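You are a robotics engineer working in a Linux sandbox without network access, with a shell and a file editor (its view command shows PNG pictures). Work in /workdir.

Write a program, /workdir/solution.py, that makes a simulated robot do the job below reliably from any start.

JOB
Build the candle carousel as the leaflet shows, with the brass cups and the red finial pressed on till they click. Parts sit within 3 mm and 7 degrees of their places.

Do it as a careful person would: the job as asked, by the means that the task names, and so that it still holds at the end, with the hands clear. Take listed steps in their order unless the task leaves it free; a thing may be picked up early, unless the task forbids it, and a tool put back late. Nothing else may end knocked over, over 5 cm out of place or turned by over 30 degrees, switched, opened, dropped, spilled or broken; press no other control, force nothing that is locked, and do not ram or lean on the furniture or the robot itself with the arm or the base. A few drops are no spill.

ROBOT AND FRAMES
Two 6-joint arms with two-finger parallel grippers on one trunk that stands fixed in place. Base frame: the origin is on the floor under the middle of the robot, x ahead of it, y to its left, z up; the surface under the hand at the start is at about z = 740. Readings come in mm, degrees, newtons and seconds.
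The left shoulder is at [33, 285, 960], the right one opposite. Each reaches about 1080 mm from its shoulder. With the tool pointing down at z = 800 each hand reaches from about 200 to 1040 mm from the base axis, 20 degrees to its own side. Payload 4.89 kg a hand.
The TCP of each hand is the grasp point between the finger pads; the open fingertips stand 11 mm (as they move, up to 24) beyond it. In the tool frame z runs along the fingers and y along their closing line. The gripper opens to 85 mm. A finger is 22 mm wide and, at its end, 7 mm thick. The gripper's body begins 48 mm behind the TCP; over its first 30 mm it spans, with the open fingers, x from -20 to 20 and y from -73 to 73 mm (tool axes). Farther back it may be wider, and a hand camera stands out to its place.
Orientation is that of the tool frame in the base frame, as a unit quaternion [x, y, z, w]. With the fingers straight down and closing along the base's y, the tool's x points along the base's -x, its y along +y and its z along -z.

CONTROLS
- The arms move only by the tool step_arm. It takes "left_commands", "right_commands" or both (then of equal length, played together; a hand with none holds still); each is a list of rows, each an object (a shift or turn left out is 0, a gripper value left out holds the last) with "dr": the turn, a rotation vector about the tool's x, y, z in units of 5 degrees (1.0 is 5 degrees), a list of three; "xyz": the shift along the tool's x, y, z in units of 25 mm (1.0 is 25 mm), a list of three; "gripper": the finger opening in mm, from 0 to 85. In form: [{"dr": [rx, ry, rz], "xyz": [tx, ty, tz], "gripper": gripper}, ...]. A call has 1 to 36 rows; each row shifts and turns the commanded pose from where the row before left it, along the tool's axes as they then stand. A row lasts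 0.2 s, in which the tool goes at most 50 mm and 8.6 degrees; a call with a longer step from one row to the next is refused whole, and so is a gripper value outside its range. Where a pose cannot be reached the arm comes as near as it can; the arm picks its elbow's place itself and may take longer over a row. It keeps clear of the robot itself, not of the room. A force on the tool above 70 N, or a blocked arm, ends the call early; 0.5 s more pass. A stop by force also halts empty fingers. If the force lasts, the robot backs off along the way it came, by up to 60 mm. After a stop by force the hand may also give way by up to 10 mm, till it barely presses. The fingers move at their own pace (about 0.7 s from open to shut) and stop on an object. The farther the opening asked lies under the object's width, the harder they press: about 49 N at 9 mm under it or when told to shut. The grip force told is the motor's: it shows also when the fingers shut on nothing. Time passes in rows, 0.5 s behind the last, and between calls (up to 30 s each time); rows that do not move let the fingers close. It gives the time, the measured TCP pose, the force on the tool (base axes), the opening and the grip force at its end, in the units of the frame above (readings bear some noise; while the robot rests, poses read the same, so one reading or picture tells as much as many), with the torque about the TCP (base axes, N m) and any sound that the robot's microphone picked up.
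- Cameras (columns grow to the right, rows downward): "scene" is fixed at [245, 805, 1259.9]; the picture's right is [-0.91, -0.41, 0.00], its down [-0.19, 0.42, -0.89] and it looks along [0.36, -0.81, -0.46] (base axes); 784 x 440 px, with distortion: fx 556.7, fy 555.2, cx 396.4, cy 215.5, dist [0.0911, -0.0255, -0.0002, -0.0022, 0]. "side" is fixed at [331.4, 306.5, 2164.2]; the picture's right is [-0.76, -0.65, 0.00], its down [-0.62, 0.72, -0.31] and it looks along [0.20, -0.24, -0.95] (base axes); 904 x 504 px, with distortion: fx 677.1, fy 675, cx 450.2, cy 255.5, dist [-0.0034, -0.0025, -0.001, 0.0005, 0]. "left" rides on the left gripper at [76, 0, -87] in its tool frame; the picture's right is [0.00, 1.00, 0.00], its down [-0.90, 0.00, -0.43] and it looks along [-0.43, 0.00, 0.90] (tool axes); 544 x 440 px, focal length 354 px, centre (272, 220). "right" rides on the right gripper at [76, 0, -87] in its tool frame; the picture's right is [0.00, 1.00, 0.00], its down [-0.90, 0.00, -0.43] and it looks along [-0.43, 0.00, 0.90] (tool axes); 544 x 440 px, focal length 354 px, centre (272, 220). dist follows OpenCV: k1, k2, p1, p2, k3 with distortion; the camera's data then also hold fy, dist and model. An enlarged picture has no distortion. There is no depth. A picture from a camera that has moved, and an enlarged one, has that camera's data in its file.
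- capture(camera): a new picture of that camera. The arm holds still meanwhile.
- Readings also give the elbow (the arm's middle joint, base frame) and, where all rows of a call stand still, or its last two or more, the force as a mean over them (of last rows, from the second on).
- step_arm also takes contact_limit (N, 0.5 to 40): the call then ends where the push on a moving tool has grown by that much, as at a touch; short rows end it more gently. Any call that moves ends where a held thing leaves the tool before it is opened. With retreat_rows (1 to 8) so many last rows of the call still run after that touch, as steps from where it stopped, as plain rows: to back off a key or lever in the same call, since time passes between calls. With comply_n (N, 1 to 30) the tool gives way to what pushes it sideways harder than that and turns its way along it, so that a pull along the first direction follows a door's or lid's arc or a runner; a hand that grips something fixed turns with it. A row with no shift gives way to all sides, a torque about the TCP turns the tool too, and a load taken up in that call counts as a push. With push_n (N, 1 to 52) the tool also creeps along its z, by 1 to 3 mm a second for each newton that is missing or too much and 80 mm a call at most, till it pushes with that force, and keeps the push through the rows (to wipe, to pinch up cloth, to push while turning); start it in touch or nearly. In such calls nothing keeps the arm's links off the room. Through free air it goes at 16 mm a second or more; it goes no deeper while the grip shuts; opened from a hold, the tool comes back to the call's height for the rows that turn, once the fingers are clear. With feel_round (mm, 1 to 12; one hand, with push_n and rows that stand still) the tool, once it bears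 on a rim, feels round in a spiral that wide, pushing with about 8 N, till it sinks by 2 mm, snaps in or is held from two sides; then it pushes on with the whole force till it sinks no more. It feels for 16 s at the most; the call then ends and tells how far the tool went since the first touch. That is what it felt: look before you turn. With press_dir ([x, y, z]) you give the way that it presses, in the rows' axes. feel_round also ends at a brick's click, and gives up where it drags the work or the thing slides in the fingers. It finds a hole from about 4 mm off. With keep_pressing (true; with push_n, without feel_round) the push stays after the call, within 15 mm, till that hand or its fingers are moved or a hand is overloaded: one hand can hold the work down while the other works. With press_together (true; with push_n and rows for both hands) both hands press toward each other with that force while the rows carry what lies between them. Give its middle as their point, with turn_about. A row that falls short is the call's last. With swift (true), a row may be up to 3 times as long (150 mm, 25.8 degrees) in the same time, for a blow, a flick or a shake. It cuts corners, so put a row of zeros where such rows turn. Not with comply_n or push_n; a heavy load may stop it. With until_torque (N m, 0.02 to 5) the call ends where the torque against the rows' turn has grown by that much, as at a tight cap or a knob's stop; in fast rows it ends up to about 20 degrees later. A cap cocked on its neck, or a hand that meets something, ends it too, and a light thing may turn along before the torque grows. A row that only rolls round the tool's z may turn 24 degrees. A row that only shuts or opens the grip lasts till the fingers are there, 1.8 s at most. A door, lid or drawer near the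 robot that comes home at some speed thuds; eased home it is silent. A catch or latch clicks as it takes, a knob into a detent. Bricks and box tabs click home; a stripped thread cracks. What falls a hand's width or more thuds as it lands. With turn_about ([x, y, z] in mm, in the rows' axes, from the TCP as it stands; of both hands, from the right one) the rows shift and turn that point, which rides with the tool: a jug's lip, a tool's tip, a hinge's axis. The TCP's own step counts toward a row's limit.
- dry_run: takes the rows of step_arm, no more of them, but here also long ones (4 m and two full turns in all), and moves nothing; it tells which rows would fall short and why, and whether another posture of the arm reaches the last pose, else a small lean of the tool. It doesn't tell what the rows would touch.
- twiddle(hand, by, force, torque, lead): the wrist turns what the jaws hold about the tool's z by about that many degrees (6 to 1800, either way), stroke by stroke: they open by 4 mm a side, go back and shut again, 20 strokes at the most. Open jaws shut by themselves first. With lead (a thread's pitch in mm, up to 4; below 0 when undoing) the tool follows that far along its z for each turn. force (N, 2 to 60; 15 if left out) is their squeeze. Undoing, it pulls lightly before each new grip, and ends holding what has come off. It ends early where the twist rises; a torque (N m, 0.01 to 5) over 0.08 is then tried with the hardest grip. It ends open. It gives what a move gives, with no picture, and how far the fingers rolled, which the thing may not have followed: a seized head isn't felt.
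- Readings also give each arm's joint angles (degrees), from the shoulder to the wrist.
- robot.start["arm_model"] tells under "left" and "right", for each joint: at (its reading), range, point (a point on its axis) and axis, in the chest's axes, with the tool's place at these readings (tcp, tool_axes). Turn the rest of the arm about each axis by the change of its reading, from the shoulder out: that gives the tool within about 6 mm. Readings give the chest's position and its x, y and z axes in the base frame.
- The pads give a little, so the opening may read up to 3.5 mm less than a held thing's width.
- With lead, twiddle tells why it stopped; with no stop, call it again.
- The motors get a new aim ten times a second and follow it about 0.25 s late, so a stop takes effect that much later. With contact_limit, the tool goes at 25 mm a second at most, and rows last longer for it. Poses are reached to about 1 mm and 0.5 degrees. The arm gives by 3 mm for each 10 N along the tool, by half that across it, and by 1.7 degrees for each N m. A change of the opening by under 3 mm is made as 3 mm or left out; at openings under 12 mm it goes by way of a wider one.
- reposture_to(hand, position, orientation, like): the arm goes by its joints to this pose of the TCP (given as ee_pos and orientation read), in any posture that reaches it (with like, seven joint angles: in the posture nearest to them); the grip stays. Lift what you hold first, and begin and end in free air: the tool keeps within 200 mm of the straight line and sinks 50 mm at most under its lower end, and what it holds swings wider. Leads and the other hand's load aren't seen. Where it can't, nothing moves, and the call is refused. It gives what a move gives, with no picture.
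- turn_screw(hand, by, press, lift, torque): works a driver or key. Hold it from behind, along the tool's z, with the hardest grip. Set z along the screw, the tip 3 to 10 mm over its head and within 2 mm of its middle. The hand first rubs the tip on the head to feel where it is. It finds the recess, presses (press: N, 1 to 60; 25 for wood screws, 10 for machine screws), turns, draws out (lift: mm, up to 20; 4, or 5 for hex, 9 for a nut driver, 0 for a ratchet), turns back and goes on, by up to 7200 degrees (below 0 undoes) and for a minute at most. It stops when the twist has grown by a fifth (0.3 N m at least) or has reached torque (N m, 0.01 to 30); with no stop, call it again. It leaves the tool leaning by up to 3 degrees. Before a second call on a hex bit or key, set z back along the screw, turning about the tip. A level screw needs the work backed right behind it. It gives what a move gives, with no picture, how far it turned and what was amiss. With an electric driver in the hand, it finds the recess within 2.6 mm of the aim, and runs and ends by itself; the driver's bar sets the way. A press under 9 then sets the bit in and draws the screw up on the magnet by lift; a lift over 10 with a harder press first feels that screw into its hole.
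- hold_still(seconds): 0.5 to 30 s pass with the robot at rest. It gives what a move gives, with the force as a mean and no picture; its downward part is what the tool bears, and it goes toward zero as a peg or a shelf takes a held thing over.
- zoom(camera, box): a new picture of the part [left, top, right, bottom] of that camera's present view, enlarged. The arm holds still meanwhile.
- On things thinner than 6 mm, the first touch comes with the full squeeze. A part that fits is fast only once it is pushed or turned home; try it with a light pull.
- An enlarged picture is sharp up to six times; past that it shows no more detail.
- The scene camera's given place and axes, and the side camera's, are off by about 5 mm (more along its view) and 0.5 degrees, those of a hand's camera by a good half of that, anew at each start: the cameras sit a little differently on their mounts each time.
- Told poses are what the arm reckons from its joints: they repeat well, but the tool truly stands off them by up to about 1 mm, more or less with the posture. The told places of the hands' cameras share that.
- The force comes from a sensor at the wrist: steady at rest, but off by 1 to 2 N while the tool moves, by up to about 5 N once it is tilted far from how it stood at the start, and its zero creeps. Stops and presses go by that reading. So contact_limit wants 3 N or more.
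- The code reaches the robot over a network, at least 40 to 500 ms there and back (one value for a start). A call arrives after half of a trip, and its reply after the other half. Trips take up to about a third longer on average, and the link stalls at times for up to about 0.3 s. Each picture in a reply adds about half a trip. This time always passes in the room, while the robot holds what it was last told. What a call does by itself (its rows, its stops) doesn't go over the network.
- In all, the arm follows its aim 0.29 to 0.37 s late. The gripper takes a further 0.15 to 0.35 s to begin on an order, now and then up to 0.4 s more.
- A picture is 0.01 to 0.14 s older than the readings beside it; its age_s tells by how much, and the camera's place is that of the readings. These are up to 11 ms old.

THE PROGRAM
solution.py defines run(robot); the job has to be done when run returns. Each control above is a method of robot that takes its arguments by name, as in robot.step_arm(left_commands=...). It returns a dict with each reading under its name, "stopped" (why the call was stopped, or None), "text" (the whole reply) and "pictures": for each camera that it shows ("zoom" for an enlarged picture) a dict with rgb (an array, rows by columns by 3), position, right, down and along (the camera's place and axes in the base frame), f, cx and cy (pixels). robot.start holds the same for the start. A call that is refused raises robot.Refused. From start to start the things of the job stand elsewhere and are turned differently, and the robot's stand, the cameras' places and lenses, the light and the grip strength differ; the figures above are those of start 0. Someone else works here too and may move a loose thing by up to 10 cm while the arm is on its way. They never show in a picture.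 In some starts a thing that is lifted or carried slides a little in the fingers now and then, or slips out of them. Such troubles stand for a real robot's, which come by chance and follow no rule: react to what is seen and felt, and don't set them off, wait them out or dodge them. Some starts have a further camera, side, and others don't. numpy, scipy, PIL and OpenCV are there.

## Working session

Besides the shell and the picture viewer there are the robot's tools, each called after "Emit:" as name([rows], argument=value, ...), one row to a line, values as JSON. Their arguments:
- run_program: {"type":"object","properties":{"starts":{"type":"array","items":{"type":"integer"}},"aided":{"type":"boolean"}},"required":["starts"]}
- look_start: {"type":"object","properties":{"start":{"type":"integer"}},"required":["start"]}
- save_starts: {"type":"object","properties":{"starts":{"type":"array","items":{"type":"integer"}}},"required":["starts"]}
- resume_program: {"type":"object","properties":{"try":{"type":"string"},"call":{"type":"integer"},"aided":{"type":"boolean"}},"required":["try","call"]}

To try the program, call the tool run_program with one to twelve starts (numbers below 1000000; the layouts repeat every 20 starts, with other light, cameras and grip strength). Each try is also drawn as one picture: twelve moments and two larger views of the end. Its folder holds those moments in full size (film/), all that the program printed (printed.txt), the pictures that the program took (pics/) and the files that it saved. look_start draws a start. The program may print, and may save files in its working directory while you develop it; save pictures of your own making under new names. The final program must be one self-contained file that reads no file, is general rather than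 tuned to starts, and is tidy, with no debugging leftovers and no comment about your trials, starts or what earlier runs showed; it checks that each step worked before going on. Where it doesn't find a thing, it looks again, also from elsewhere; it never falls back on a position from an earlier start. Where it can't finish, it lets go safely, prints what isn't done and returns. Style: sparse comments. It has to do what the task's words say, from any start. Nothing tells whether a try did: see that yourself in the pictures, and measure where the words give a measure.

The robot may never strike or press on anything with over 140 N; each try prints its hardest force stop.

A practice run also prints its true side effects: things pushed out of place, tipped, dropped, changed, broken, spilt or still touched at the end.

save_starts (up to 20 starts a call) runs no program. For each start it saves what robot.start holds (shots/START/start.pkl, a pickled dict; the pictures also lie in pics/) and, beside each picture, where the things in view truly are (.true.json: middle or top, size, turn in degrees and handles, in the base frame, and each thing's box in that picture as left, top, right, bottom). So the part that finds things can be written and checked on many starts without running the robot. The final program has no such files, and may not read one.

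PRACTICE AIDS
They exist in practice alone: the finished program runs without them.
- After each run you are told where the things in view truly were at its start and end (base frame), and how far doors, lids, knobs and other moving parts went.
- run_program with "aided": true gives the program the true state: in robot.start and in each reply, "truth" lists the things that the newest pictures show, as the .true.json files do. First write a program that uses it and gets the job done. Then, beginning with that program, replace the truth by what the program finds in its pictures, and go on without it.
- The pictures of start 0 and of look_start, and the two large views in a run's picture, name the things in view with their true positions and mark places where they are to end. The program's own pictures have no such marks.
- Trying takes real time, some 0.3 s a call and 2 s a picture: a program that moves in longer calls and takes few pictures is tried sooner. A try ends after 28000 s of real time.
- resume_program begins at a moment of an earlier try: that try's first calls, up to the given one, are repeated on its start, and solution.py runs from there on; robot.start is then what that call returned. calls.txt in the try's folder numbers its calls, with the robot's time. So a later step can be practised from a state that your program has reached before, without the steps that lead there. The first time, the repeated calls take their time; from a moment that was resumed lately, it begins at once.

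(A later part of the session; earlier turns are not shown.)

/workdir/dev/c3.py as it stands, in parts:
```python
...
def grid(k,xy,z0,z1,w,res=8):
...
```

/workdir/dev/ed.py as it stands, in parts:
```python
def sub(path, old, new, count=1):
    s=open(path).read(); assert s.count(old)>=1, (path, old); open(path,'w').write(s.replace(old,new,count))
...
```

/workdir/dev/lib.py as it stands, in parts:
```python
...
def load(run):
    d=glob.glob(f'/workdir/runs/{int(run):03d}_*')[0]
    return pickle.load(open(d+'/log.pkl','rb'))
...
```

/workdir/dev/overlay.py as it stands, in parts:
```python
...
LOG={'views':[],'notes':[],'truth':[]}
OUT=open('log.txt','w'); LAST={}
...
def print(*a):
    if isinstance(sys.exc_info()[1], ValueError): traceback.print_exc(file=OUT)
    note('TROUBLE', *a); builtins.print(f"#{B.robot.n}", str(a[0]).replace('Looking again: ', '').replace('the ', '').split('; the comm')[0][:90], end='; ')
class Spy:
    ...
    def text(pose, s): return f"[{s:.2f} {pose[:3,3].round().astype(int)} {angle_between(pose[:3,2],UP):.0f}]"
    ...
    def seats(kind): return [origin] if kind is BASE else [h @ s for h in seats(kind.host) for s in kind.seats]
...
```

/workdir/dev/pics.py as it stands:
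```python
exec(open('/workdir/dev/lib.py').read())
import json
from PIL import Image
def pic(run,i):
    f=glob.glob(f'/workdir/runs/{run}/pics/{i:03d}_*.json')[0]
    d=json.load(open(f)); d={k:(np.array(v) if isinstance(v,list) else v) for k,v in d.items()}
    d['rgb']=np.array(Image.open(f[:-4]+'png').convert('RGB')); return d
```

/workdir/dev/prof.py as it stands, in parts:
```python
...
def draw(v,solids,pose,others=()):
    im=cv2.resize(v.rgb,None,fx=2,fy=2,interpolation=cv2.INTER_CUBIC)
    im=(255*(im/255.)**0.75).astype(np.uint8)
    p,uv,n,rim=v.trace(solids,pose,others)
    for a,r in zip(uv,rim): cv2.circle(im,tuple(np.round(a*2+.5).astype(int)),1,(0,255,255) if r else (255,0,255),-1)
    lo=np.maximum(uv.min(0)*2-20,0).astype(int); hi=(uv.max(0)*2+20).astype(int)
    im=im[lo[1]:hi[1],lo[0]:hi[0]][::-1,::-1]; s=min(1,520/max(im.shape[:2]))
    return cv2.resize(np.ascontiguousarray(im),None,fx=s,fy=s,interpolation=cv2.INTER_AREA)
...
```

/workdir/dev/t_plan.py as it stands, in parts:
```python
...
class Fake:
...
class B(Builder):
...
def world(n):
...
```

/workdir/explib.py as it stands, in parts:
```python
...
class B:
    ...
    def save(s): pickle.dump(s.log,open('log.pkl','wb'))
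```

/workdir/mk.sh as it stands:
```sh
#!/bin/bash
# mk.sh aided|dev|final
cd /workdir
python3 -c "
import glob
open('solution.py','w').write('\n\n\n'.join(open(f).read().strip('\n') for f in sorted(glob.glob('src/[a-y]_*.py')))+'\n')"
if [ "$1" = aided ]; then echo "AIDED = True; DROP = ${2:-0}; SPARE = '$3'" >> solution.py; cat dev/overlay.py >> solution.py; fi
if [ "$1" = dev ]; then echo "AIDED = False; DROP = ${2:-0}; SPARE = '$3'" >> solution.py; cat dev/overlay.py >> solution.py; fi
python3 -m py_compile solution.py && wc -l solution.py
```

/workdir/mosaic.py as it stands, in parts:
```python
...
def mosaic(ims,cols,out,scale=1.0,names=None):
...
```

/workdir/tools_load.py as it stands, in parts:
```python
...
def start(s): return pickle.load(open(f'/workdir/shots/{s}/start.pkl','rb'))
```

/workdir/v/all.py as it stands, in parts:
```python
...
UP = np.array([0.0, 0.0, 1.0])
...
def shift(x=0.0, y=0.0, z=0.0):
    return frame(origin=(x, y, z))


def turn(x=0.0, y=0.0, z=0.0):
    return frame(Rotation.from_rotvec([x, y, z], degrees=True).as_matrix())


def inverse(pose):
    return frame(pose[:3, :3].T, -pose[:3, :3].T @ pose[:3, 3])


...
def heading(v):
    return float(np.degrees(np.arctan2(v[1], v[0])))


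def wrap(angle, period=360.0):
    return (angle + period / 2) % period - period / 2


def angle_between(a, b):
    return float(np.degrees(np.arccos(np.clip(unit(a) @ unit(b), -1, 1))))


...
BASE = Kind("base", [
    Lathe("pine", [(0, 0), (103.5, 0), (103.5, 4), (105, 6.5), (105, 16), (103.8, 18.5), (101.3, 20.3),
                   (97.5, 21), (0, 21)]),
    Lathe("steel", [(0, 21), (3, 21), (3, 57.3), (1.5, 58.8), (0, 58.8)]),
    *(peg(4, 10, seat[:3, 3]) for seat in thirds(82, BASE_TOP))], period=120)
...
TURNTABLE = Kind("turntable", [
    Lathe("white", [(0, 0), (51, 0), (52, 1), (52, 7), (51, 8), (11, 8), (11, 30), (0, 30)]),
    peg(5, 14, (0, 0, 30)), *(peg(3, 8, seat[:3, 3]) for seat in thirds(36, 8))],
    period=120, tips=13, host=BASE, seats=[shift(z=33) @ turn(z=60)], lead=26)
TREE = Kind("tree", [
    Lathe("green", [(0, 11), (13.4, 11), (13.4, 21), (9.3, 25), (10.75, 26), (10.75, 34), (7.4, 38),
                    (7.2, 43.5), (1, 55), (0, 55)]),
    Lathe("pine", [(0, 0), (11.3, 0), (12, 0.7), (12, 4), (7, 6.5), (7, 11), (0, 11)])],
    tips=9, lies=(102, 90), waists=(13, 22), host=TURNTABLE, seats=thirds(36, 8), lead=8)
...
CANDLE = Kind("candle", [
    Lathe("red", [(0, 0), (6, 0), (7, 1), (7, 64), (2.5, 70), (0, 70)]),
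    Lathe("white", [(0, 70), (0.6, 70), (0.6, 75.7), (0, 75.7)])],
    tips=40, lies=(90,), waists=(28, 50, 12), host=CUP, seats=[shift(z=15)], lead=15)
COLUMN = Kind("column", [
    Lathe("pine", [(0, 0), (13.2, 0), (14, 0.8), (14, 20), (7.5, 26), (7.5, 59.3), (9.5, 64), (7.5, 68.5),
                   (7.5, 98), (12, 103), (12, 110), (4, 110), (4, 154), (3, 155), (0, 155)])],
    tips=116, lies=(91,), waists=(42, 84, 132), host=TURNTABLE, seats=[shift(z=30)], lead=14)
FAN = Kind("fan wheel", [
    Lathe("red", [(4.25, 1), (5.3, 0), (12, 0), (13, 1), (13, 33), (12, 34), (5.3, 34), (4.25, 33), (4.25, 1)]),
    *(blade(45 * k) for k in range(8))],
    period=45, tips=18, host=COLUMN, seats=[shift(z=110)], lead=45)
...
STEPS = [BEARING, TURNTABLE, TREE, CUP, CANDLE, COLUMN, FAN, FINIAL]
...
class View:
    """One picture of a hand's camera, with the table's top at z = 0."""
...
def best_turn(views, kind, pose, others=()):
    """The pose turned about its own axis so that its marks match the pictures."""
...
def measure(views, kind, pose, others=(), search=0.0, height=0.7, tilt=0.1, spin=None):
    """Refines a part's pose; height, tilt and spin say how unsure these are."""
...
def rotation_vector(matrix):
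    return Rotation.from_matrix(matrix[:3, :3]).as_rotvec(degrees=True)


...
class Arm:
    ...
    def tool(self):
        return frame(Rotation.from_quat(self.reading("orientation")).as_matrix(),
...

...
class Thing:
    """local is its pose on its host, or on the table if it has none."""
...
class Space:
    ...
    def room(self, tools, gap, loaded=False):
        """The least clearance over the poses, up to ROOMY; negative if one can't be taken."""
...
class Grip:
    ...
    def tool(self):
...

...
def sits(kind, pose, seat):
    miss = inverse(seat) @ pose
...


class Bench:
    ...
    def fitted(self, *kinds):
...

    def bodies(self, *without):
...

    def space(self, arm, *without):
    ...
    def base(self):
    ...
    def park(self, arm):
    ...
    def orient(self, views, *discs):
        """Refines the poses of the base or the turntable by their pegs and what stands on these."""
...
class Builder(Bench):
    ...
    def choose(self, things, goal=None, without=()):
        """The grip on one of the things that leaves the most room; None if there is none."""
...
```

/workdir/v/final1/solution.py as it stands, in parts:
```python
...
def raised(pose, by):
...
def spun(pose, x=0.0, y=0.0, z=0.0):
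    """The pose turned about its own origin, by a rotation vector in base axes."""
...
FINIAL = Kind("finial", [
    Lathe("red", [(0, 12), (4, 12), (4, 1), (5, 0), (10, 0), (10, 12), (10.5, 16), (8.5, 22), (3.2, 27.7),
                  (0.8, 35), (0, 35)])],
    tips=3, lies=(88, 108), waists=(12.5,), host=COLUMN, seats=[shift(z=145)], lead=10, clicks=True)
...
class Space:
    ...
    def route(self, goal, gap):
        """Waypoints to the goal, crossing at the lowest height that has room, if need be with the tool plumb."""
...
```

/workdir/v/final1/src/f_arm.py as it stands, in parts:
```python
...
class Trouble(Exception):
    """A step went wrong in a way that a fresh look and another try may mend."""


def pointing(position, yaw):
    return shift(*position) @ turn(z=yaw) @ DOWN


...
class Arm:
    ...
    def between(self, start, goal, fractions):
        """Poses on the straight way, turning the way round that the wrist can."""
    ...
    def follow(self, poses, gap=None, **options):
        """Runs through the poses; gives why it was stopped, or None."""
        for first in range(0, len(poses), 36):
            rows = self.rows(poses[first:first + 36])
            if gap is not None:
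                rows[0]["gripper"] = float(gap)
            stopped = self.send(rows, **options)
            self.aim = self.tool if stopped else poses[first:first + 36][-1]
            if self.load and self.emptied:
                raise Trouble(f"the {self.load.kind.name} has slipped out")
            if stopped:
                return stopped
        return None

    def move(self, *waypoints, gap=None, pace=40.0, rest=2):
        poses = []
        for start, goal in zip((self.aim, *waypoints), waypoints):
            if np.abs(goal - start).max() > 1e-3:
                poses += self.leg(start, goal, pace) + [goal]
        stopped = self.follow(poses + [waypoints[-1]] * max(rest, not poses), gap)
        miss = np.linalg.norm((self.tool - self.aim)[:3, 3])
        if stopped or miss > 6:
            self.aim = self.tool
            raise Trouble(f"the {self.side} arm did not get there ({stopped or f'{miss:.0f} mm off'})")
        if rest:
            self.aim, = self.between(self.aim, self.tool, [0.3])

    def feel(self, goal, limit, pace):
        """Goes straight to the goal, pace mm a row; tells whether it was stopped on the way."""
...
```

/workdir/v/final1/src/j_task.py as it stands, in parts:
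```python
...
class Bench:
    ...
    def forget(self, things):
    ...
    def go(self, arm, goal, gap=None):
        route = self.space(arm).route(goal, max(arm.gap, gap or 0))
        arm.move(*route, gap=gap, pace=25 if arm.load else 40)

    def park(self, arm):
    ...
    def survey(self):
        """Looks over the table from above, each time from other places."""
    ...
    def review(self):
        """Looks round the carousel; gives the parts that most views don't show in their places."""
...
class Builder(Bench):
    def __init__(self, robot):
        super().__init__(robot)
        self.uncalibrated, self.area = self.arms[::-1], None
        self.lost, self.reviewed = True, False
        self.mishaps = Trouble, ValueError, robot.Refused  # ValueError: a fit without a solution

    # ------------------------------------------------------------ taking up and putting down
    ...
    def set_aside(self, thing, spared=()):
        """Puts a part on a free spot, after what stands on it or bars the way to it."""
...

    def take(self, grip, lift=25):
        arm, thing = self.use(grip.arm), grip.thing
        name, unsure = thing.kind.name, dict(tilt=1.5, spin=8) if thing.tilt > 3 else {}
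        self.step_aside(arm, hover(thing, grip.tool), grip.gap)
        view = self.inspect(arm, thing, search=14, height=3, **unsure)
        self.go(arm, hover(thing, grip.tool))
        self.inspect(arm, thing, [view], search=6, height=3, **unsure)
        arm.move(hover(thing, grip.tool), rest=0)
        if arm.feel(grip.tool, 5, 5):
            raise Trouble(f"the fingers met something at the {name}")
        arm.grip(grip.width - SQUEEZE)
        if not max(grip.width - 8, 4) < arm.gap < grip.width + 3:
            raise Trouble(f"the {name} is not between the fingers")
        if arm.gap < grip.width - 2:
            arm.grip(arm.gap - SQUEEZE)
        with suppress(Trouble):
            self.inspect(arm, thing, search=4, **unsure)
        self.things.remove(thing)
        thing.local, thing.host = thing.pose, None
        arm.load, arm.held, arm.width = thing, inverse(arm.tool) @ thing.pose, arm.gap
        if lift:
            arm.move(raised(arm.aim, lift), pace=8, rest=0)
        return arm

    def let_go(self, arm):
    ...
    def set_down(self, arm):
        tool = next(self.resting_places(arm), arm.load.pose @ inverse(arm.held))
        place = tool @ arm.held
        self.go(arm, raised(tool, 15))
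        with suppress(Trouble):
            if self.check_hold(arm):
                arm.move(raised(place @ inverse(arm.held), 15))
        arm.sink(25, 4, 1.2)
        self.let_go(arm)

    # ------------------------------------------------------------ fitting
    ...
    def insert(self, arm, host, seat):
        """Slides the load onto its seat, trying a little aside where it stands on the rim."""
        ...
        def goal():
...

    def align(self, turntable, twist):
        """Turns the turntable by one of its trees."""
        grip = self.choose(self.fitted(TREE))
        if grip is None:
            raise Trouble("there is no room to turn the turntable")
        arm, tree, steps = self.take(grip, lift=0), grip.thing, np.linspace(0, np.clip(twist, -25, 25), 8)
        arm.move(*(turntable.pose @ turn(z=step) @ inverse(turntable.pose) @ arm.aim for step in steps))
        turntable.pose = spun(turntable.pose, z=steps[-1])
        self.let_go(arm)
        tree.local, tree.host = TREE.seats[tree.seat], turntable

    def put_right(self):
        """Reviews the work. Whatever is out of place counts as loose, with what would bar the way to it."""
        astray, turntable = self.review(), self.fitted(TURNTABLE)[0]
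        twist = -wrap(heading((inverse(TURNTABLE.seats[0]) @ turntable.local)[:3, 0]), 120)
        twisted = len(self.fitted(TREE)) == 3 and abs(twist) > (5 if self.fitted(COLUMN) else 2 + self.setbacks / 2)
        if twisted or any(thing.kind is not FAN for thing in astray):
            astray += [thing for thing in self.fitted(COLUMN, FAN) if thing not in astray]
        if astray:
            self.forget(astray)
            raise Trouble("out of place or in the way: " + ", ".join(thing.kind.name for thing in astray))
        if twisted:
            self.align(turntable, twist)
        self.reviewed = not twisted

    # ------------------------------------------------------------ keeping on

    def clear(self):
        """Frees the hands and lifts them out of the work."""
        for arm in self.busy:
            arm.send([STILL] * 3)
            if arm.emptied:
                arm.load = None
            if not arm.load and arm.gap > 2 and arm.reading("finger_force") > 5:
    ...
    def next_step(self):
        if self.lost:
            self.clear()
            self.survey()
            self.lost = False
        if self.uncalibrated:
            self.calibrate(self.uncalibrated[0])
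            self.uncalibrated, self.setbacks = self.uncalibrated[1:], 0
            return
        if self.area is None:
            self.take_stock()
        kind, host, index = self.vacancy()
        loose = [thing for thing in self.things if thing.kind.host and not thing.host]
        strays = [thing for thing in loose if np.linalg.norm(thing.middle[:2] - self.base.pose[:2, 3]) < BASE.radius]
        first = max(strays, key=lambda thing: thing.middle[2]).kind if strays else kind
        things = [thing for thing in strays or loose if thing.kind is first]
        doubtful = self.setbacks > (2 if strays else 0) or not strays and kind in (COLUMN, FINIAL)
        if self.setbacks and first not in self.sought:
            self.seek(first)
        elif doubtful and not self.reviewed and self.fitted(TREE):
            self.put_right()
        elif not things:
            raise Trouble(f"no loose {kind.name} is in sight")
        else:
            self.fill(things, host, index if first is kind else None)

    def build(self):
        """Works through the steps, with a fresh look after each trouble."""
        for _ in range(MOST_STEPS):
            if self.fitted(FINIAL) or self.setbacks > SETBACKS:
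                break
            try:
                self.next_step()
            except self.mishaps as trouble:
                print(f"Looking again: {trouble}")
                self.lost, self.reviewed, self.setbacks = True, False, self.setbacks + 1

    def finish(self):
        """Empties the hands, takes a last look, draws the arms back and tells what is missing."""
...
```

```bash
cd /workdir; cat > dev/t_3146b.py <<'E'
exec(open('/workdir/dev/pics.py').read())
R='024_start3146'
arms=pickle.load(open('/workdir/v/arms3146.pkl','rb'))
def built(base_pose,upto=7):
    b=Builder.__new__(Builder); b.things=[Thing(BASE,base_pose)]
    for kind in STEPS[:upto]:
        for host in ([b.base] if kind.host is BASE else b.fitted(kind.host)):
            for i,s in enumerate(kind.seats): b.things.append(Thing(kind,s,host,i))
    return b
def tw(b): return wrap(heading((inverse(TURNTABLE.seats[0]) @ b.fitted(TURNTABLE)[0].local)[:3, 0]), 360)
if __name__=='__main__':
  for yaw0 in (3.3,123.3,243.3):
    b=built(shift(576,13.5,0)@turn(z=yaw0)); ims=[]
    print('yaw0',yaw0)
    for i in (501,503,506):
        view=View(pic(R,i),arms['right'],85)
        b.orient([view],b.base,*b.fitted(TURNTABLE))
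        print(i,'base',b.base.pose[:3,3],round(heading(b.base.pose[:3,0]),1),'tt',b.fitted(TURNTABLE)[0].pose[:3,3],'twist',round(tw(b),1))
        for thing in b.fitted(TREE,CANDLE,COLUMN,FAN):
            seat=thing.host.pose@thing.kind.seats[thing.seat]
            pose,fit=measure([view],thing.kind,seat,b.bodies(thing),search=2,height=0.2,tilt=1)
            m=inverse(seat)@pose
            print('   ',thing.kind.name,fit.count,round(fit.support,2),m[:3,3],rotation_vector(m),sits(thing.kind,pose,seat))
        ims.append(draw(view,b.bodies(),b.bodies()))
    mosaic(ims,3,f'/workdir/v/m3_{int(yaw0)}.png')
E
python3 dev/t_3146b.py
```

```text
yaw0 3.3
501 base [576.09  12.4    0.  ] 3.4 tt [576.13  12.93  33.01] twist -7.7
    tree 109 0.81 [ 0.03 -0.03 -0.  ] [-0.14  0.18 -0.  ] True
    tree 110 0.85 [-0.01 -0.04 -0.  ] [ 0.19  0.08 -0.  ] True
    tree 0 0.0 [0. 0. 0.] [0. 0. 0.] True
    candle 33 0.72 [-0.03 -0.25 -0.  ] [-0.02  0.04  0.  ] True
    candle 66 0.92 [ 0.4 -0.3 -0. ] [ 0.01  0.06 -0.  ] True
    candle 19 0.42 [0.97 0.07 0.  ] [-0.01  0.04  0.  ] True
    column 98 0.61 [ 0.16 -0.39 -0.  ] [ 0.06 -0.03  0.  ] True
    fan wheel 799 0.32 [ 2.34  1.69 -0.01] [0.14 0.09 0.6 ] False
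503 base [576.96  13.61  -0.01] 3.3 tt [576.43  13.61  33.  ] twist -7.7
    tree 17 0.46 [0.3  1.71 0.  ] [-0.01  0.   -0.  ] True
    tree 112 0.86 [-0.02 -0.04 -0.  ] [-0.13  0.17 -0.  ] True
    tree 88 0.8 [-0.11  0.09 -0.  ] [ 0.06  0.01 -0.  ] True
    candle 0 0.0 [0. 0. 0.] [0. 0. 0.] True
    candle 61 0.89 [ 0.28  0.88 -0.  ] [-0.03 -0.1   0.  ] True
    candle 66 0.88 [ 0.16 -0.55 -0.  ] [ 0.06 -0.08 -0.  ] True
    column 133 0.68 [ 0.14 -0.27 -0.  ] [-0.1   0.01 -0.  ] True
    fan wheel 784 0.3 [-2.59  1.34 -0.02] [-0.22  0.46  1.44] False
506 base [575.16  14.1   -0.01] 3.7 tt [575.58  13.82  32.99] twist -7.9
    tree 50 0.77 [0.12 0.05 0.  ] [0.02 0.01 0.  ] True
    tree 72 0.51 [-0.02 -0.19  0.  ] [ 0.02 -0.06  0.  ] True
    tree 115 0.88 [-0.07  0.11 -0.  ] [0.06 0.3  0.  ] True
    candle 63 0.88 [-0.02 -0.78 -0.  ] [ 0.05 -0.06 -0.  ] True
    candle 0 0.0 [0. 0. 0.] [0. 0. 0.] True
    candle 66 0.89 [-0.15  0.2  -0.  ] [-0.03 -0.01  0.  ] True
    column 119 0.83 [ 0.14 -0.14  0.  ] [ 0.06 -0.1   0.  ] True
    fan wheel 796 0.29 [-0.24 -2.41 -0.01] [-0.39 -0.02  0.45] True
yaw0 123.3
501 base [576.15  12.43   0.  ] 123.5 tt [576.05  12.98  33.  ] twist -7.9
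    tree 94 0.84 [-0.11  0.09 -0.  ] [-0.    0.02 -0.  ] True
    tree 37 0.27 [-0.32  2.89  0.  ] [-0.07 -0.    0.  ] False
    tree 112 0.81 [ 0.05 -0.05 -0.  ] [-0.17  0.18 -0.  ] True
    candle 66 0.93 [ 0.44 -0.36 -0.  ] [-0.    0.07 -0.  ] True
    candle 13 0.11 [ 0.6  -0.92 -0.  ] [ 0.03  0.02 -0.  ] True
    candle 60 0.49 [-0.16 -0.31 -0.  ] [-0.    0.01 -0.  ] True
    column 141 0.4 [-0.51  0.06 -0.  ] [-0.01 -0.01  0.  ] True
    fan wheel 781 0.25 [-0.25  0.43 -0.  ] [ 0.34 -0.41 -1.23] True
503 base [576.99  13.67  -0.01] 123.4 tt [576.39  13.63  32.99] twist -7.8
    tree 112 0.86 [-0.05 -0.06 -0.  ] [-0.12  0.17 -0.  ] True
    tree 85 0.82 [-0.13  0.1  -0.  ] [ 0.07 -0.07 -0.  ] True
    tree 65 0.17 [-0.52 -0.   -0.  ] [ 0.02 -0.03  0.  ] True
    candle 61 0.91 [ 0.25  0.74 -0.  ] [-0.02 -0.1   0.  ] True
    candle 66 0.88 [ 0.21 -0.72 -0.  ] [ 0.07 -0.07 -0.  ] True
    candle 23 0.05 [-0.16  0.48  0.  ] [-0.01 -0.   -0.  ] True
    column 99 0.43 [-0.39  0.01  0.  ] [ 0.09  0.12 -0.  ] True
    fan wheel 780 0.27 [-0.41 -0.06 -0.01] [-0.   -0.04 -0.06] True
506 base [575.23  14.09  -0.01] 123.6 tt [575.57  13.82  32.99] twist -7.8
    tree 86 0.35 [ 0.03 -0.18  0.  ] [-0.01 -0.04  0.  ] True
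    tree 115 0.88 [-0.08  0.13 -0.  ] [0.05 0.3  0.  ] True
    tree 107 0.55 [ 0.26 -0.04 -0.  ] [0.03 0.06 0.  ] True
    candle 0 0.0 [0. 0. 0.] [0. 0. 0.] True
    candle 66 0.88 [-0.14  0.26 -0.  ] [-0.03 -0.02  0.  ] True
    candle 63 0.87 [-0.14 -0.46 -0.  ] [ 0.03 -0.03 -0.  ] True
    column 61 0.75 [-0.23 -0.13 -0.  ] [-0.06  0.03 -0.  ] True
    fan wheel 796 0.28 [-0.22  0.25 -0.  ] [-0.02 -0.3  -1.6 ] True
yaw0 243.3
501 base [576.16  12.42   0.  ] -116.6 tt [576.14  12.95  33.01] twist -7.7
    tree 37 0.27 [-0.43  2.79  0.  ] [-0.07 -0.01  0.  ] False
    tree 112 0.8 [ 0.02 -0.04 -0.  ] [-0.17  0.21 -0.  ] True
    tree 110 0.86 [-0.01 -0.07 -0.  ] [ 0.17  0.08 -0.  ] True
    candle 0 0.0 [0. 0. 0.] [0. 0. 0.] True
    candle 45 0.44 [-0.21 -0.31  0.  ] [ 0.02 -0.02  0.  ] True
    candle 66 0.94 [ 0.44 -0.31 -0.  ] [ 0.02  0.05 -0.  ] True
    column 93 0.53 [0.28 0.39 0.  ] [0.01 0.02 0.  ] True
    fan wheel 800 0.31 [-3.92  1.3  -0.01] [ 0.3   0.21 -0.15] False
503 base [576.97  13.6   -0.01] -116.7 tt [576.42  13.59  32.99] twist -7.8
    tree 112 0.81 [-0.15  0.11 -0.  ] [ 0.19  0.02 -0.  ] True
    tree 46 0.21 [4.3  2.96 0.01] [-0.1   0.13 -0.  ] False
    tree 112 0.86 [-0.03 -0.01 -0.  ] [-0.12  0.16 -0.  ] True
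    candle 66 0.89 [ 0.17 -0.57 -0.  ] [ 0.07 -0.08 -0.  ] True
    candle 18 0.6 [-1.18  0.05 -0.  ] [-0.03 -0.06 -0.  ] True
    candle 61 0.88 [ 0.25  0.94 -0.  ] [-0.04 -0.09  0.  ] True
    column 69 0.8 [0.13 0.35 0.  ] [ 0.04 -0.11 -0.  ] True
    fan wheel 796 0.32 [ 0.94 -3.97 -0.02] [-0.02 -0.27 -0.71] False
506 base [575.25  14.1   -0.02] -116.5 tt [575.58  13.86  32.99] twist -7.7
    tree 115 0.88 [-0.05  0.14 -0.  ] [0.05 0.3  0.  ] True
    tree 86 0.67 [ 0.2 -0.  -0. ] [0.02 0.04 0.  ] True
    tree 21 0.76 [ 0.05 -0.14  0.  ] [ 0.01 -0.01  0.  ] True
    candle 66 0.88 [-0.1   0.37 -0.  ] [-0.04  0.    0.  ] True
    candle 63 0.89 [-0.14 -0.51 -0.  ] [ 0.04 -0.05 -0.  ] True
    candle 0 0.0 [0. 0. 0.] [0. 0. 0.] True
    column 115 0.86 [ 0.09  0.26 -0.  ] [ 0.06  0.02 -0.  ] True
    fan wheel 784 0.3 [ 4.21 -0.36 -0.01] [ 0.02  0.05 -1.17] False
```

```bash
cd /workdir; cat > dev/t_3146c.py <<'E'
__name__='x'
exec(open('/workdir/dev/t_3146b.py').read())
for i,side,gap,upto in ((435,'right',14,5),(442,'right',30,5),(444,'right',85,5),(446,'right',85,5),(448,'right',85,5),(462,'left',8,5),(466,'left',8,5),(473,'left',24,6),(487,'right',26,6),(499,'right',42,6),(501,'right',85,6),(555,'right',85,6)):
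    b=built(shift(576,13.5,0)@turn(z=3.3),upto)
    view=View(pic(R,i),arms[side],gap)
    b.orient([view],b.base,*b.fitted(TURNTABLE))
    s=''
    if i>=499:
        c=b.fitted(COLUMN)[0]; seat=c.pose@FAN.seats[0]
        p=best_turn([view],FAN,seat); p,fit=measure([view],FAN,p,search=3,height=1,tilt=1)
        s=f'fan yaw {wrap(heading(p[:3,0])-3.3-60,45):.1f} s={fit.support:.2f} z={p[2,3]:.1f}'
    print(i,view.tool[:3,3],'base',b.base.pose[:3,3],round(heading(b.base.pose[:3,0]),1),'twist',round(wrap(tw(b),120),1),s)
E
python3 dev/t_3146c.py; python3 - <<'E'
from PIL import Image, ImageDraw
P='/workdir/runs/024_start3146/pics/'
import glob
def mos(ids,out):
    ims=[Image.open(glob.glob(P+f'{i:03d}_*.png')[0]).convert('RGB') for i in ids]
    W,H=408,330
    M=Image.new('RGB',(W*4,H*((len(ims)+3)//4)))
    for k,im in enumerate(ims):
        im=im.resize((W,H)); ImageDraw.Draw(im).text((4,4),str(ids[k]),fill=(255,255,0)); M.paste(im,(k%4*W,k//4*H))
    M.save(out)
mos([462,464,466,473,487,489,491,499],'/workdir/v/m1.png')
E
```

```text
435 [539.78 -59.41 123.96] base [576.02  13.7   -0.02] 3.4 twist 1.0 
442 [539.18 -59.74 151.85] base [576.    13.36  -0.01] 3.2 twist 1.0 
444 [541.7  116.33 234.03] base [576.36  12.46   0.01] 3.4 twist 0.9 
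446 [480.44 -38.53 233.01] base [576.4   13.73  -0.04] 3.4 twist 0.7 
448 [644.04 -71.71 233.85] base [575.94  13.66  -0.02] 3.3 twist 0.8 
462 [611.27  -6.4  277.39] base [574.57  13.98   0.04] 3.4 twist 0.8 
466 [575.4   14.57 225.57] base [574.5   14.07   0.03] 3.4 twist 0.7 
473 [575.34  14.91 256.8 ] base [574.36  14.29   0.03] 3.3 twist -7.9 
487 [615.87  50.56 320.  ] base [576.   13.5   0. ] 3.3 twist -7.9 
499 [576.58  13.26 246.5 ] base [576.16  13.09  -0.01] 3.4 twist 0.0 fan yaw 0.4 s=0.82 z=173.5
501 [530.66 149.06 327.21] base [576.09  12.4    0.  ] 3.4 twist -7.7 fan yaw 0.4 s=0.85 z=173.4
555 [564.71  85.87 233.16] base [576.   13.5   0. ] 3.3 twist 0.0 fan yaw 8.8 s=0.28 z=173.2
```

View /workdir/v/m1.png

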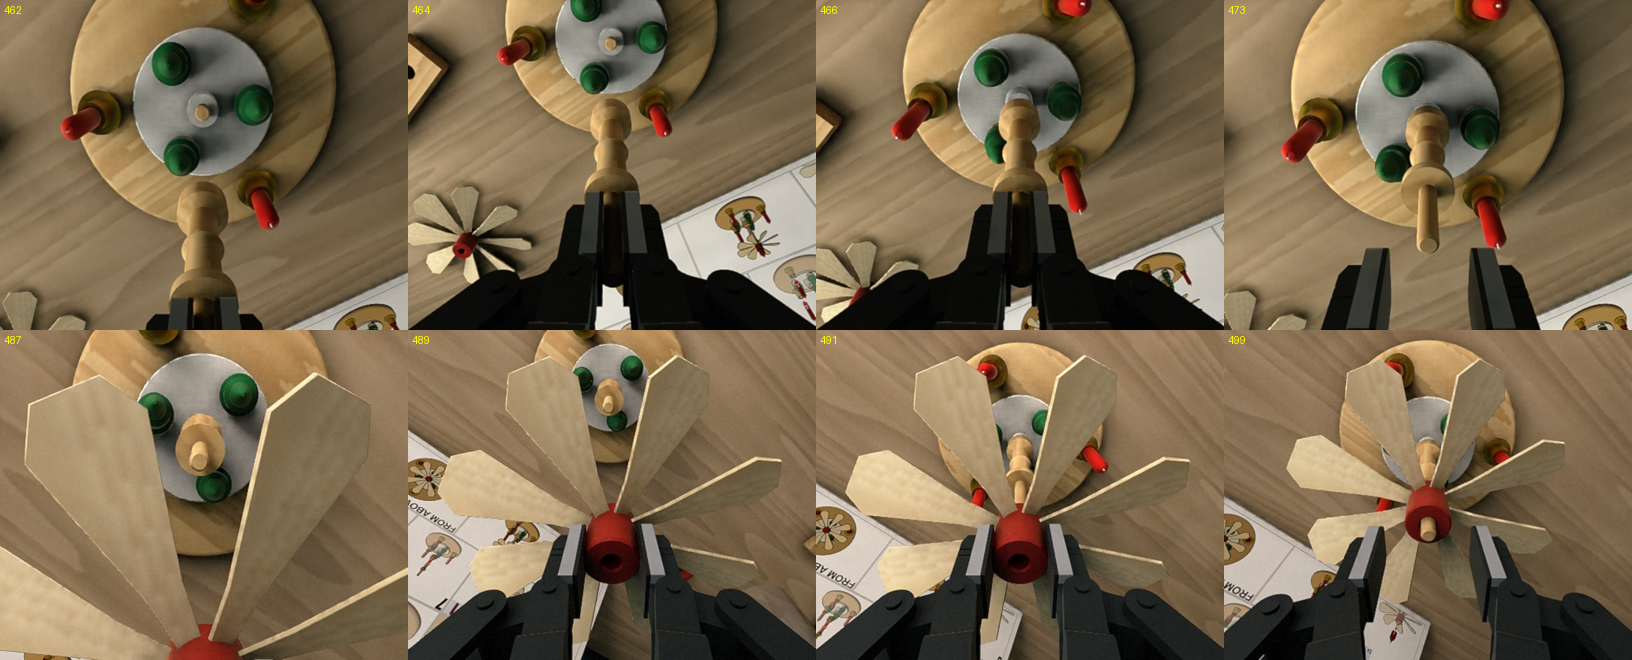

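```bash
cd /workdir; cat dev/t_plan.py | head -40; cat tools_load.py; ls shots | tr '\n' ' '
```

```text
# offline planning test: perfect arm, perfect sight, random fallen parts
exec(open('/workdir/dev/lib.py').read())
import random, traceback
class Fake:
    class Refused(Exception): pass
    def __init__(s,n): s.start=start(n)
def send(self, rows, **o):
    if not hasattr(self,'cmd'): self.cmd=self.tool
    r=dict(self.reply)
    for row in rows:
        assert np.linalg.norm(row['xyz'])*25<=50 and np.linalg.norm(row.get('dr',[0,0,0]))*5<=8.6,row
        self.cmd=self.cmd@frame(turn(*np.multiply(row.get('dr',[0,0,0]),5))[:3,:3],np.multiply(row['xyz'],25))
        if 'gripper' in row: r[self.side+'_finger_gap']=max(row['gripper'],getattr(self,'stop',0))
    r[self.side+'_ee_pos']=self.cmd[:3,3]-self.bias; r[self.side+'_orientation']=Rotation.from_matrix(self.cmd[:3,:3]).as_quat(); r['stopped']=None
    self.reply=r
Arm.send=send
_sink=Arm.sink
Arm.sink=lambda self,d,l,p: _sink(self,d-{1.5:3,1.2:10}.get(p,0),l,p)
def press(self,f): self.snapped=f>20
Arm.press=press
Arm.look=lambda *a: None
class B(Builder):
    def inspect(s,*a,**k): pass
    def orient(s,*a,**k): pass
    def check_hold(s,arm): return False
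    def take(s,g,**k):
        g.arm.stop=g.width; s.log.append(f"{g.thing.kind.name[:4]}{g.arm.side[0].upper()}{angle_between(-g.local[:3,2],UP):.0f}"+(f"w{g.width:.0f}" if g.width>28 else '')+'n'*bool(g.gap<g.width+10))
        Builder.take(s,g,**k); g.arm.stop=0; return g.arm
def world(n):
    T=[Thing(NAMES[t['name']],true_pose(t)) for t in truth(n) if t['name'] in NAMES]
    clock=[t for t in T if t.kind is CLOCK]; dome=[t for t in T if t.kind is DOME]
    d=clock[0].pose[:2,3]-[520,445] if clock else dome[0].pose[:2,3]-[695,480] if dome else np.array([0,150.])
    T=[t for i,t in enumerate(T) if not any(u.kind is t.kind and apart(u.pose,t.pose)<5 for u in T[:i])]
    T=[t for t in T if t.kind is not DOME]+[Thing(DOME,shift(695+d[0],480+d[1]))]
    x=max(820+d[0],max(t.cloud[:,0].max() for t in T if t.kind.host and abs(t.pose[1,3]-d[1])<200)+15)
    T.append(Thing(LEAFLET,shift(x,d[1]-30))); T.append(Thing(LEAFLET,shift(x,670+d[1])))
    return T
def fall(b,t,rnd):
    kind=t.kind; sp=b.space(b.arms[0],t); old=t.pose
    for _ in range(400):
import json,glob,pickle
def truth(s):
    out={}
    for f in sorted(glob.glob(f'/workdir/shots/{s}/pics/*.true.json')):
        for t in json.load(open(f))['things']:
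            out[(t['name'],tuple(t['centre']))]=t
    return sorted(out.values(),key=lambda t:t['name'])
def start(s): return pickle.load(open(f'/workdir/shots/{s}/start.pkl','rb'))
0 1 10 11 12 13 14 15 16 17 18 19 2 3 4 5 6 7 8 9 
```

```bash
cd /workdir; sed -n 40,100p dev/t_plan.py; cat > dev/t_treegrip.py <<'E'
src=open('/workdir/dev/t_plan.py').read().split("def fall")[0]
exec(src)
for n in range(0,20,2):
    b=B(Fake(n)); b.log=[]
    b.things=[t for t in world(n) if not t.kind.host]
    for kind in STEPS[:6]:
        for host in ([b.base] if kind.host is BASE else b.fitted(kind.host)):
            for i,s in enumerate(kind.seats): b.things.append(Thing(kind,s,host,i))
    for a in b.arms: b.park(a)
    t=time.time(); g=b.choose(b.fitted(TREE))
    if g: print(n,g.arm.side,'pitch',round(angle_between(-g.local[:3,2],UP)),'width',round(g.width),'gap',g.gap,'room',round(b.space(g.arm,g.thing).room(g.approach,g.gap),1),g.local[:3,3],round(time.time()-t))
    else: print(n,None)
E
python3 dev/t_treegrip.py
```

```text
    for _ in range(400):
        f=rnd.random(); c=(old[:3,3]*(1-f)+b.base.pose[:3,3]*f)*[1,1,0]+[rnd.gauss(0,60),rnd.gauss(0,60),0]
        r=np.linalg.norm(c[:2]-b.base.pose[:2,3]); level=21.9*(r<100)+20*(r<45 and bool(b.fitted(TURNTABLE)))
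        u=rnd.random(); tilt=180 if kind is CUP and u<.2 else 0 if (u>.7 and kind not in (CANDLE,COLUMN)) or not kind.lies or (kind is BEARING and u>.2) else rnd.choice(kind.lies)
        t.pose=moved(kind.resting(tilt,rnd.uniform(0,360),level),c)
        def free(): p=t.cloud; return sp.distance(p[p[:,2]>level+1.5],30)>1.6 and not any(clash(t,o) for o in b.things if o is not t)
        if 215<c[0]<880 and free():
            a=heading(t.pose[:3,2])+rnd.choice((90,-90)) if tilt%180 else rnd.uniform(0,360); d=turn(z=a)[:3,0]
            for i in range(int(rnd.uniform(0,200 if tilt%180 else 80))):
                last=t.pose; t.pose=moved(last,d); r=np.linalg.norm(t.middle[:2]-b.base.pose[:2,3])
                if not free(): t.pose=moved(last,d*0.8); break
                if not 200<t.middle[0]<930 or (level and r>(100 if level<30 else 45)): break
            return
    t.pose=old
def trial(n,seed,p):
    rnd=random.Random(seed); b=B(Fake(n)); b.things=world(n); b.log=[]; b.recognise=lambda:0; b.surveys=9; b.take_stock()
    for a in b.arms: a.move(raised(a.aim,100))
    while b.vacancy():
        kind,host,ix=b.vacancy()
        loose=[t for t in b.every(kind) if not t.host]
        if not loose: b.log.append('?'+kind.name); b.things.append(Thing(kind,kind.seats[ix],host,ix)); continue
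        if rnd.random()<p and len(b.log)<45:
            t=rnd.choice(loose); fall(b,t,rnd); loose=[t]
            if len(b.look_round(t.middle,100,230,0))<3: print(n,'few study views',t.middle.round())
        if kind in (COLUMN,FINIAL):
            top=max(t.cloud[:,2].max() for t in b.fitted())
            if len(b.look_round(carry(b.base.pose,UP*top/2),100,260+top/2,-15))<3: print(n,'few review views')
        for i in range(6):
            try:
                b.fill(loose,host,ix)
                if any(t.host for t in loose) or b.vacancy()!=(kind,host,ix): break
            except Trouble as e:
                if getattr(b,'pushed',None): b.pushed=None; continue
                t=max(loose,key=lambda t:t.tilt)
                print(n,seed,'TROUBLE',e,b.log[-2:],t.middle.round(),'tilt',round(t.tilt),'head',round(heading(t.pose[:3,2])),'r',round(np.linalg.norm(t.middle[:2]-b.base.pose[:2,3])),'room',round(b.space(b.arms[0],t).distance(t.cloud,50)),traceback.extract_tb(e.__traceback__)[-3].name,flush=True)
                if DEBUG: globals().update(b=b,t=t); raise
                for a in b.arms: a.load=None; a.stop=0; a.cmd=a.aim=pointing((380,35+515*np.sign(a.chain.points[0,1]),360),0); a.send([STILL])
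                if t not in b.things: b.things.append(t)
                t.host,t.local,t.seat=host,kind.seats[ix],ix
                break
        else: print(n,seed,'LOOP',b.log[-6:]); t=loose[0]; t.host,t.local,t.seat=host,kind.seats[ix],ix
    return b
DEBUG=False
if __name__=='__main__':
    for n in eval(sys.argv[1]):
        t0=time.time(); b=trial(n,n+int(sys.argv[3]),float(sys.argv[2])); print(n,f'{time.time()-t0:.0f}s',len(b.log),' '.join(l for l in b.log if not l.endswith(('L0','R0'))),flush=True)
0 left pitch 30 width 27 gap 43 room 11.0 [11.39  0.2  34.73] 16
2 right pitch 30 width 27 gap 43 room 11.0 [11.39 -0.2  34.73] 15
4 left pitch 30 width 27 gap 43 room 10.9 [11.35  0.99 34.74] 16
6 left pitch 30 width 27 gap 43 room 10.9 [11.38 -0.6  34.73] 13
8 right pitch 30 width 27 gap 43 room 11.0 [11.39  0.2  34.73] 17
10 left pitch 30 width 27 gap 43 room 11.0 [11.39  0.   34.73] 17
12 right pitch 30 width 27 gap 43 room 10.9 [11.35  0.99 34.74] 14
14 left pitch 30 width 27 gap 43 room 11.0 [11.39  0.   34.73] 14
16 left pitch 30 width 27 gap 43 room 11.0 [11.39  0.   34.73] 16
18 left pitch 30 width 27 gap 43 room 11.0 [11.39  0.   34.73] 16
```

```bash
cd /workdir; grep -h "did not get there\|stopped in row" runs/*/log.txt 2>/dev/null | sed 's/.*stopped in row [0-9]*//; s/[0-9]\+/N/g' | sort | uniq -c | sort -rn | head; cat dev/ed.py
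```

```text
    544  (left hand): TOUCH 
    278  (right hand): TOUCH 
     41  (left hand)': "the force on the tool changed by as much as was asked; the commanded pose now lies on the row's line, as far along as the tool got"}
     28  (right hand)': "the force on the tool changed by as much as was asked; the commanded pose now lies on the row's line, as far along as the tool got"}
     13  (left hand): the held thing left the tool; the commanded pose is now the measured one 
     11  (left hand): TOUCH {'hardest press of base, trunk or arm so far': 'N N'}
      8  (left hand): the held thing left the tool; the commanded pose is now the measured one)
      6  (left hand): the held thing left the tool; the commanded pose is now the measured one {'heard': 'thud'}
      6  (left hand): the arm was blocked (forearm on something outside); the commanded pose is now the measured one)
      6  (left hand): the arm was blocked (forearm on something outside); the commanded pose is now the measured one {'the left forearm leant on something, up to N N': '', 'hardest press of base, trunk or arm so far': 'N N', 'stops so far': N}
def sub(path, old, new, count=1):
    s=open(path).read(); assert s.count(old)>=1, (path, old); open(path,'w').write(s.replace(old,new,count))
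def between(path, a, b, new):
    s=open(path).read(); i=s.index(a); j=s.index(b,i) if b else len(s); open(path,'w').write(s[:i]+new+s[j:])
```

Emit:
save_starts(starts=[3146])

```text
shots/3146: start.pkl, pics/000_scene.true.json, pics/000_right.true.json, pics/000_left.true.json, pics/000_side.true.json
```

```bash
cd /workdir; python3 - <<'E'
import sys; sys.path.insert(0,'dev')
from ed import *
A,J='src/f_arm.py','src/j_task.py'
sub(A,'''another try may mend."""
''','''another try may mend."""


class Blocked(Trouble):
    """The arm has run into something that it didn't know of."""
''')
sub(A,'''            if self.load and self.emptied:
''','''            if self.load and (self.emptied or "left the tool" in (stopped or "")):
''')
sub(A,'''        miss = np.linalg.norm((self.tool - self.aim)[:3, 3])
        if stopped or miss > 6:
            self.aim = self.tool
            raise Trouble(f"the {self.side} arm did not get there ({stopped or f'{miss:.0f} mm off'})")
''','''        if stopped:
            raise Blocked(stopped)
        if np.linalg.norm((self.tool - self.aim)[:3, 3]) > 6:
            self.aim = self.tool
            raise Trouble(f"the {self.side} arm did not get there")
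''')
sub(J,'''        route = self.space(arm).route(goal, max(arm.gap, gap or 0))
        arm.move(*route, gap=gap, pace=25 if arm.load else 40)
''','''        """Takes the hand to the goal. After a setback things may stand elsewhere, so it comes down by feel."""
        *way, goal = self.space(arm).route(goal, max(arm.gap, gap or 0))
        pace = 25 if arm.load else 40
        if self.setbacks and (way[-1] - goal)[2, 3] > 10:
            arm.move(*way, gap=gap, pace=pace)
            if arm.feel(goal, 12, 5):
                raise Blocked(f"the {arm.side} hand met something on its way down")
            way = []
        arm.move(*way, goal, gap=gap, pace=pace)
''')
sub(J,"def take(self, grip, lift=25):","def take(self, grip, lift=True):")
sub(J,'''            arm.move(raised(arm.aim, lift), pace=8, rest=0)
''','''            arm.move(raised(arm.aim, max(25, thing.kind.lead + 12)), pace=8, rest=0)  # clear of any peg
''')
sub(J,'''        self.go(arm, raised(tool, 15))
        with suppress(Trouble):
''','''        try:
            self.go(arm, raised(tool, 15))
        except Blocked:
            self.area = self.area[np.linalg.norm(self.area - place[:3, 3], axis=1) > 150]
            raise
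        with suppress(Trouble):
''')
between(J,"    def align(self","    # ------------------------------------------------------------ keeping on",'''    def align(self, turntable, twist):
        """Turns the turntable by one of its trees, or takes off what bars the way to them."""
        grip = self.choose(self.fitted(TREE))
        if grip is None:
            for thing in self.fitted(FAN) + self.fitted(COLUMN):
                return self.set_aside(thing)
            raise Trouble("there is no room to turn the turntable")
        arm, tree, steps = self.take(grip, lift=False), grip.thing, np.linspace(0, np.clip(twist, -25, 25), 8)
        arm.move(*(turntable.pose @ turn(z=step) @ inverse(turntable.pose) @ arm.aim for step in steps))
        turntable.pose = spun(turntable.pose, z=steps[-1])
        self.let_go(arm)
        tree.local, tree.host = TREE.seats[tree.seat], turntable

    def put_right(self):
        """Reviews the work. Whatever is out of place counts as loose again; a twisted turntable is turned back."""
        astray, turntable = self.review(), self.fitted(TURNTABLE)[0]
        if astray:
            self.forget(astray + [thing for thing in self.things if thing.host in astray])
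            raise Trouble("out of place: " + ", ".join(thing.kind.name for thing in astray))
        twist = -wrap(heading((inverse(TURNTABLE.seats[0]) @ turntable.local)[:3, 0]), 120)
        tolerance = 2 + 1.5 * len(self.fitted(COLUMN, FAN)) + self.setbacks / 2
        self.reviewed = len(self.fitted(TREE)) < 3 or abs(twist) < tolerance
        if not self.reviewed:
            self.align(turntable, twist)

''')
sub(J,"not strays and kind in (COLUMN, FINIAL)","not strays and kind in (COLUMN, FAN, FINIAL)")
sub(J,'''        elif not things:
''','''        elif self.fitted(COLUMN) and STEPS.index(kind) < STEPS.index(COLUMN):
            self.set_aside(self.fitted(COLUMN)[0])
        elif not things:
''')
sub(J,'''                self.lost, self.reviewed, self.setbacks = True, False, self.setbacks + 1
''','''                self.lost, self.reviewed = True, False
                self.setbacks += 4 if isinstance(trouble, Blocked) else 1
''')
E
./mk.sh final; diff v/final1/solution.py solution.py | grep -c '^[<>]'; awk 'length>120 {print FILENAME": "FNR}' src/*.py; python3 - <<'E'
import pickle,numpy as np
s=pickle.load(open('/workdir/shots/3146/start.pkl','rb')); print([k for k in s]); print(s['chest position'],s['chest axes'])
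s6=pickle.load(open('/workdir/shots/6/start.pkl','rb')); print(s6['chest position'], s6['arm_model']['left']['point']==s['arm_model']['left']['point'])
E
```

```text
1826 solution.py
63
['stopped', 'text', 'time_s', 'left_ee_pos', 'left_orientation', 'left_force', 'left_ft_torque', 'left_finger_gap', 'left_finger_force', 'left_joint angles', 'left_elbow', 'right_ee_pos', 'right_orientation', 'right_force', 'right_ft_torque', 'right_finger_gap', 'right_finger_force', 'right_joint angles', 'right_elbow', 'chest position', 'chest axes', 'pictures', 'arm_model']
[-0.1, 0.0, 959.9] [[1.0, 0.0, 0.0], [0.0, 1.0, 0.0], [0.0, 0.0, 1.0]]
[-0.0, -0.1, 960.1] False
```

```bash
cd /workdir; python3 - <<'E'
import sys; sys.path.insert(0,'dev')
from ed import *
J='src/j_task.py'
sub(J,'''        grip = self.choose(self.fitted(TREE))
        if grip is None:
            for thing in self.fitted(FAN) + self.fitted(COLUMN):
                return self.set_aside(thing)
            raise Trouble''','''        grip, above = self.choose(self.fitted(TREE)), self.fitted(FAN) + self.fitted(COLUMN)
        if grip is None and above:
            return self.set_aside(above[0])
        if grip is None:
            raise Trouble''')
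E
cat > dev/mkresume.py <<'E'
import pickle,sys,subprocess,numpy as np
subprocess.run(['/workdir/mk.sh','dev'])
s=pickle.load(open('/workdir/shots/3146/start.pkl','rb')); arms=pickle.load(open('/workdir/v/arms3146.pkl','rb'))
keep={k:v for k,v in s.items() if k!='pictures' and k!='text'}
import json
keep=json.loads(json.dumps(keep,default=lambda a:a.tolist()))
open('/workdir/solution.py','a').write(f'''
SAVED={keep!r}
MOUNTS={ {k:a.mount.tolist() for k,a in arms.items()}!r}
SCENARIO={sys.argv[1]}
def run(robot):
    global B, RNG
    RNG=np.random.default_rng(0)
    spy=Spy(robot); now=spy.start; spy.start=SAVED
    B=Builder(spy)
    try:
        r=spy.hold_still(seconds=0.5)
        for a in B.arms: a.reply=r; a.aim=a.tool; a.mount=np.array(MOUNTS[a.side])
        B.things=[Thing(BASE,shift(575.5,13.9,0)@turn(z=3.3))]
        for kind in STEPS[:6]:
            for host in ([B.base] if kind.host is BASE else B.fitted(kind.host)):
                for i,seat in enumerate(kind.seats): B.things.append(Thing(kind,seat,host,i))
        B.uncalibrated=[]
        B.clear(); B.survey(); B.lost=False
        parts=np.array([(618,270),(460,410),(370,85),(790,-289),(701,-375),(500,-330),(750,345),(770,105),(480,-184)])
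        planes=ConvexHull(parts).equations; grid=np.mgrid[380:800:30,-400:420:30,0:1].reshape(3,-1).T
        B.area=grid[(grid[:,:2]@planes[:,:2].T+planes[:,2]).max(1)<25]
        if SCENARIO>1:
            B.fitted(TURNTABLE)[0].local=TURNTABLE.seats[0]; B.reviewed=True
            B.next_step()
        if SCENARIO==3:
            B.forget(B.fitted(COLUMN,FAN)); B.lost,B.setbacks=True,1
        B.build(); B.finish()
    except Exception: traceback.print_exc(file=OUT); builtins.print(traceback.format_exc()[-300:])
    OUT.close(); pickle.dump(LOG, open('log.pkl','wb'))
''')
E
python3 dev/mkresume.py 1; python3 -m py_compile solution.py
```

```text
2003 solution.py
```

Emit:
resume_program(try="024_start3146", call=424)

```text
start 3146: the program ran to its end; ended at 4508 s after 731 calls; force stops 0; side effects: none; picture: runs/026_start3146/film.png
truly, at the start (base frame, mm): carousel base middle [576.0, 15.0, 769.0], turned -87.0 degrees; steel bearing middle [618.0, 248.0, 746.0], turned 87.0 degrees; white turntable middle [500.0, 365.0, 762.0], turned 163.0 degrees; wooden fir tree middle [607.0, 200.0, 767.0], turned 115.0 degrees; wooden fir tree middle [419.0, 186.0, 767.0], turned 19.0 degrees; wooden fir tree middle [394.0, 85.0, 767.0], turned 10.0 degrees; turned column middle [703.0, 247.0, 817.0], turned 105.0 degrees; fan wheel middle [701.0, -289.0, 757.0], turned -83.0 degrees; small red candle middle [496.0, -184.0, 781.0], turned 105.0 degrees; small red candle middle [507.0, -227.0, 781.0], turned 105.0 degrees; small red candle middle [519.0, -271.0, 781.0], turned 105.0 degrees; red finial middle [734.0, 338.0, 751.0], turned 172.0 degrees; brass candle cup middle [635.0, 323.0, 755.0], turned 40.0 degrees; brass candle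 cup middle [680.0, 186.0, 755.0], turned 71.0 degrees; brass candle cup middle [751.0, 105.0, 755.0], turned 175.0 degrees; candle block middle [507.0, -227.0, 751.0], turned 105.0 degrees
truly, at the end (base frame, mm): carousel base middle [576.0, 14.0, 769.0], turned -87.0 degrees; steel bearing middle [576.0, 15.0, 767.0], turned 14.0 degrees; white turntable middle [576.0, 14.0, 795.0], turned 152.0 degrees; wooden fir tree middle [595.0, -16.0, 808.0], turned 82.0 degrees; wooden fir tree middle [593.0, 46.0, 808.0], turned 84.0 degrees; wooden fir tree middle [540.0, 13.0, 808.0], turned 15.0 degrees; turned column middle [576.0, 15.0, 880.0], turned 79.0 degrees; fan wheel middle [576.0, 15.0, 930.0], turned -28.0 degrees; small red candle middle [539.0, -58.0, 811.0], turned 108.0 degrees; small red candle middle [531.0, 83.0, 811.0], turned -177.0 degrees; small red candle middle [658.0, 19.0, 811.0], turned 166.0 degrees; red finial middle [734.0, 338.0, 751.0], turned 172.0 degrees; brass candle cup middle [658.0, 19.0, 776.0], turned 12.0 degrees; brass candle cup middle [539.0, -59.0, 776.0], turned 44.0 degrees; brass candle cup middle [531.0, 83.0, 776.0], turned 105.0 degrees; clock head middle [520.0, 495.0, 783.0], turned -90.0 degrees
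#24 out of place: tree; #76 tree is not where it was; #223 left arm has no clear way; #265 left arm has no clear way; #307 left arm has no clear way; #349 left arm has no clear way; #391 left arm has no clear way; #433 left arm has no clear way; #475 left arm has no clear way; #517 left arm has no clear way; #559 left arm has no clear way; #601 left arm has no clear way; #643 left arm has no clear way; #685 left arm has no clear way; #727 left arm has no clear way; #731 Not in place: 1 x finial;
```

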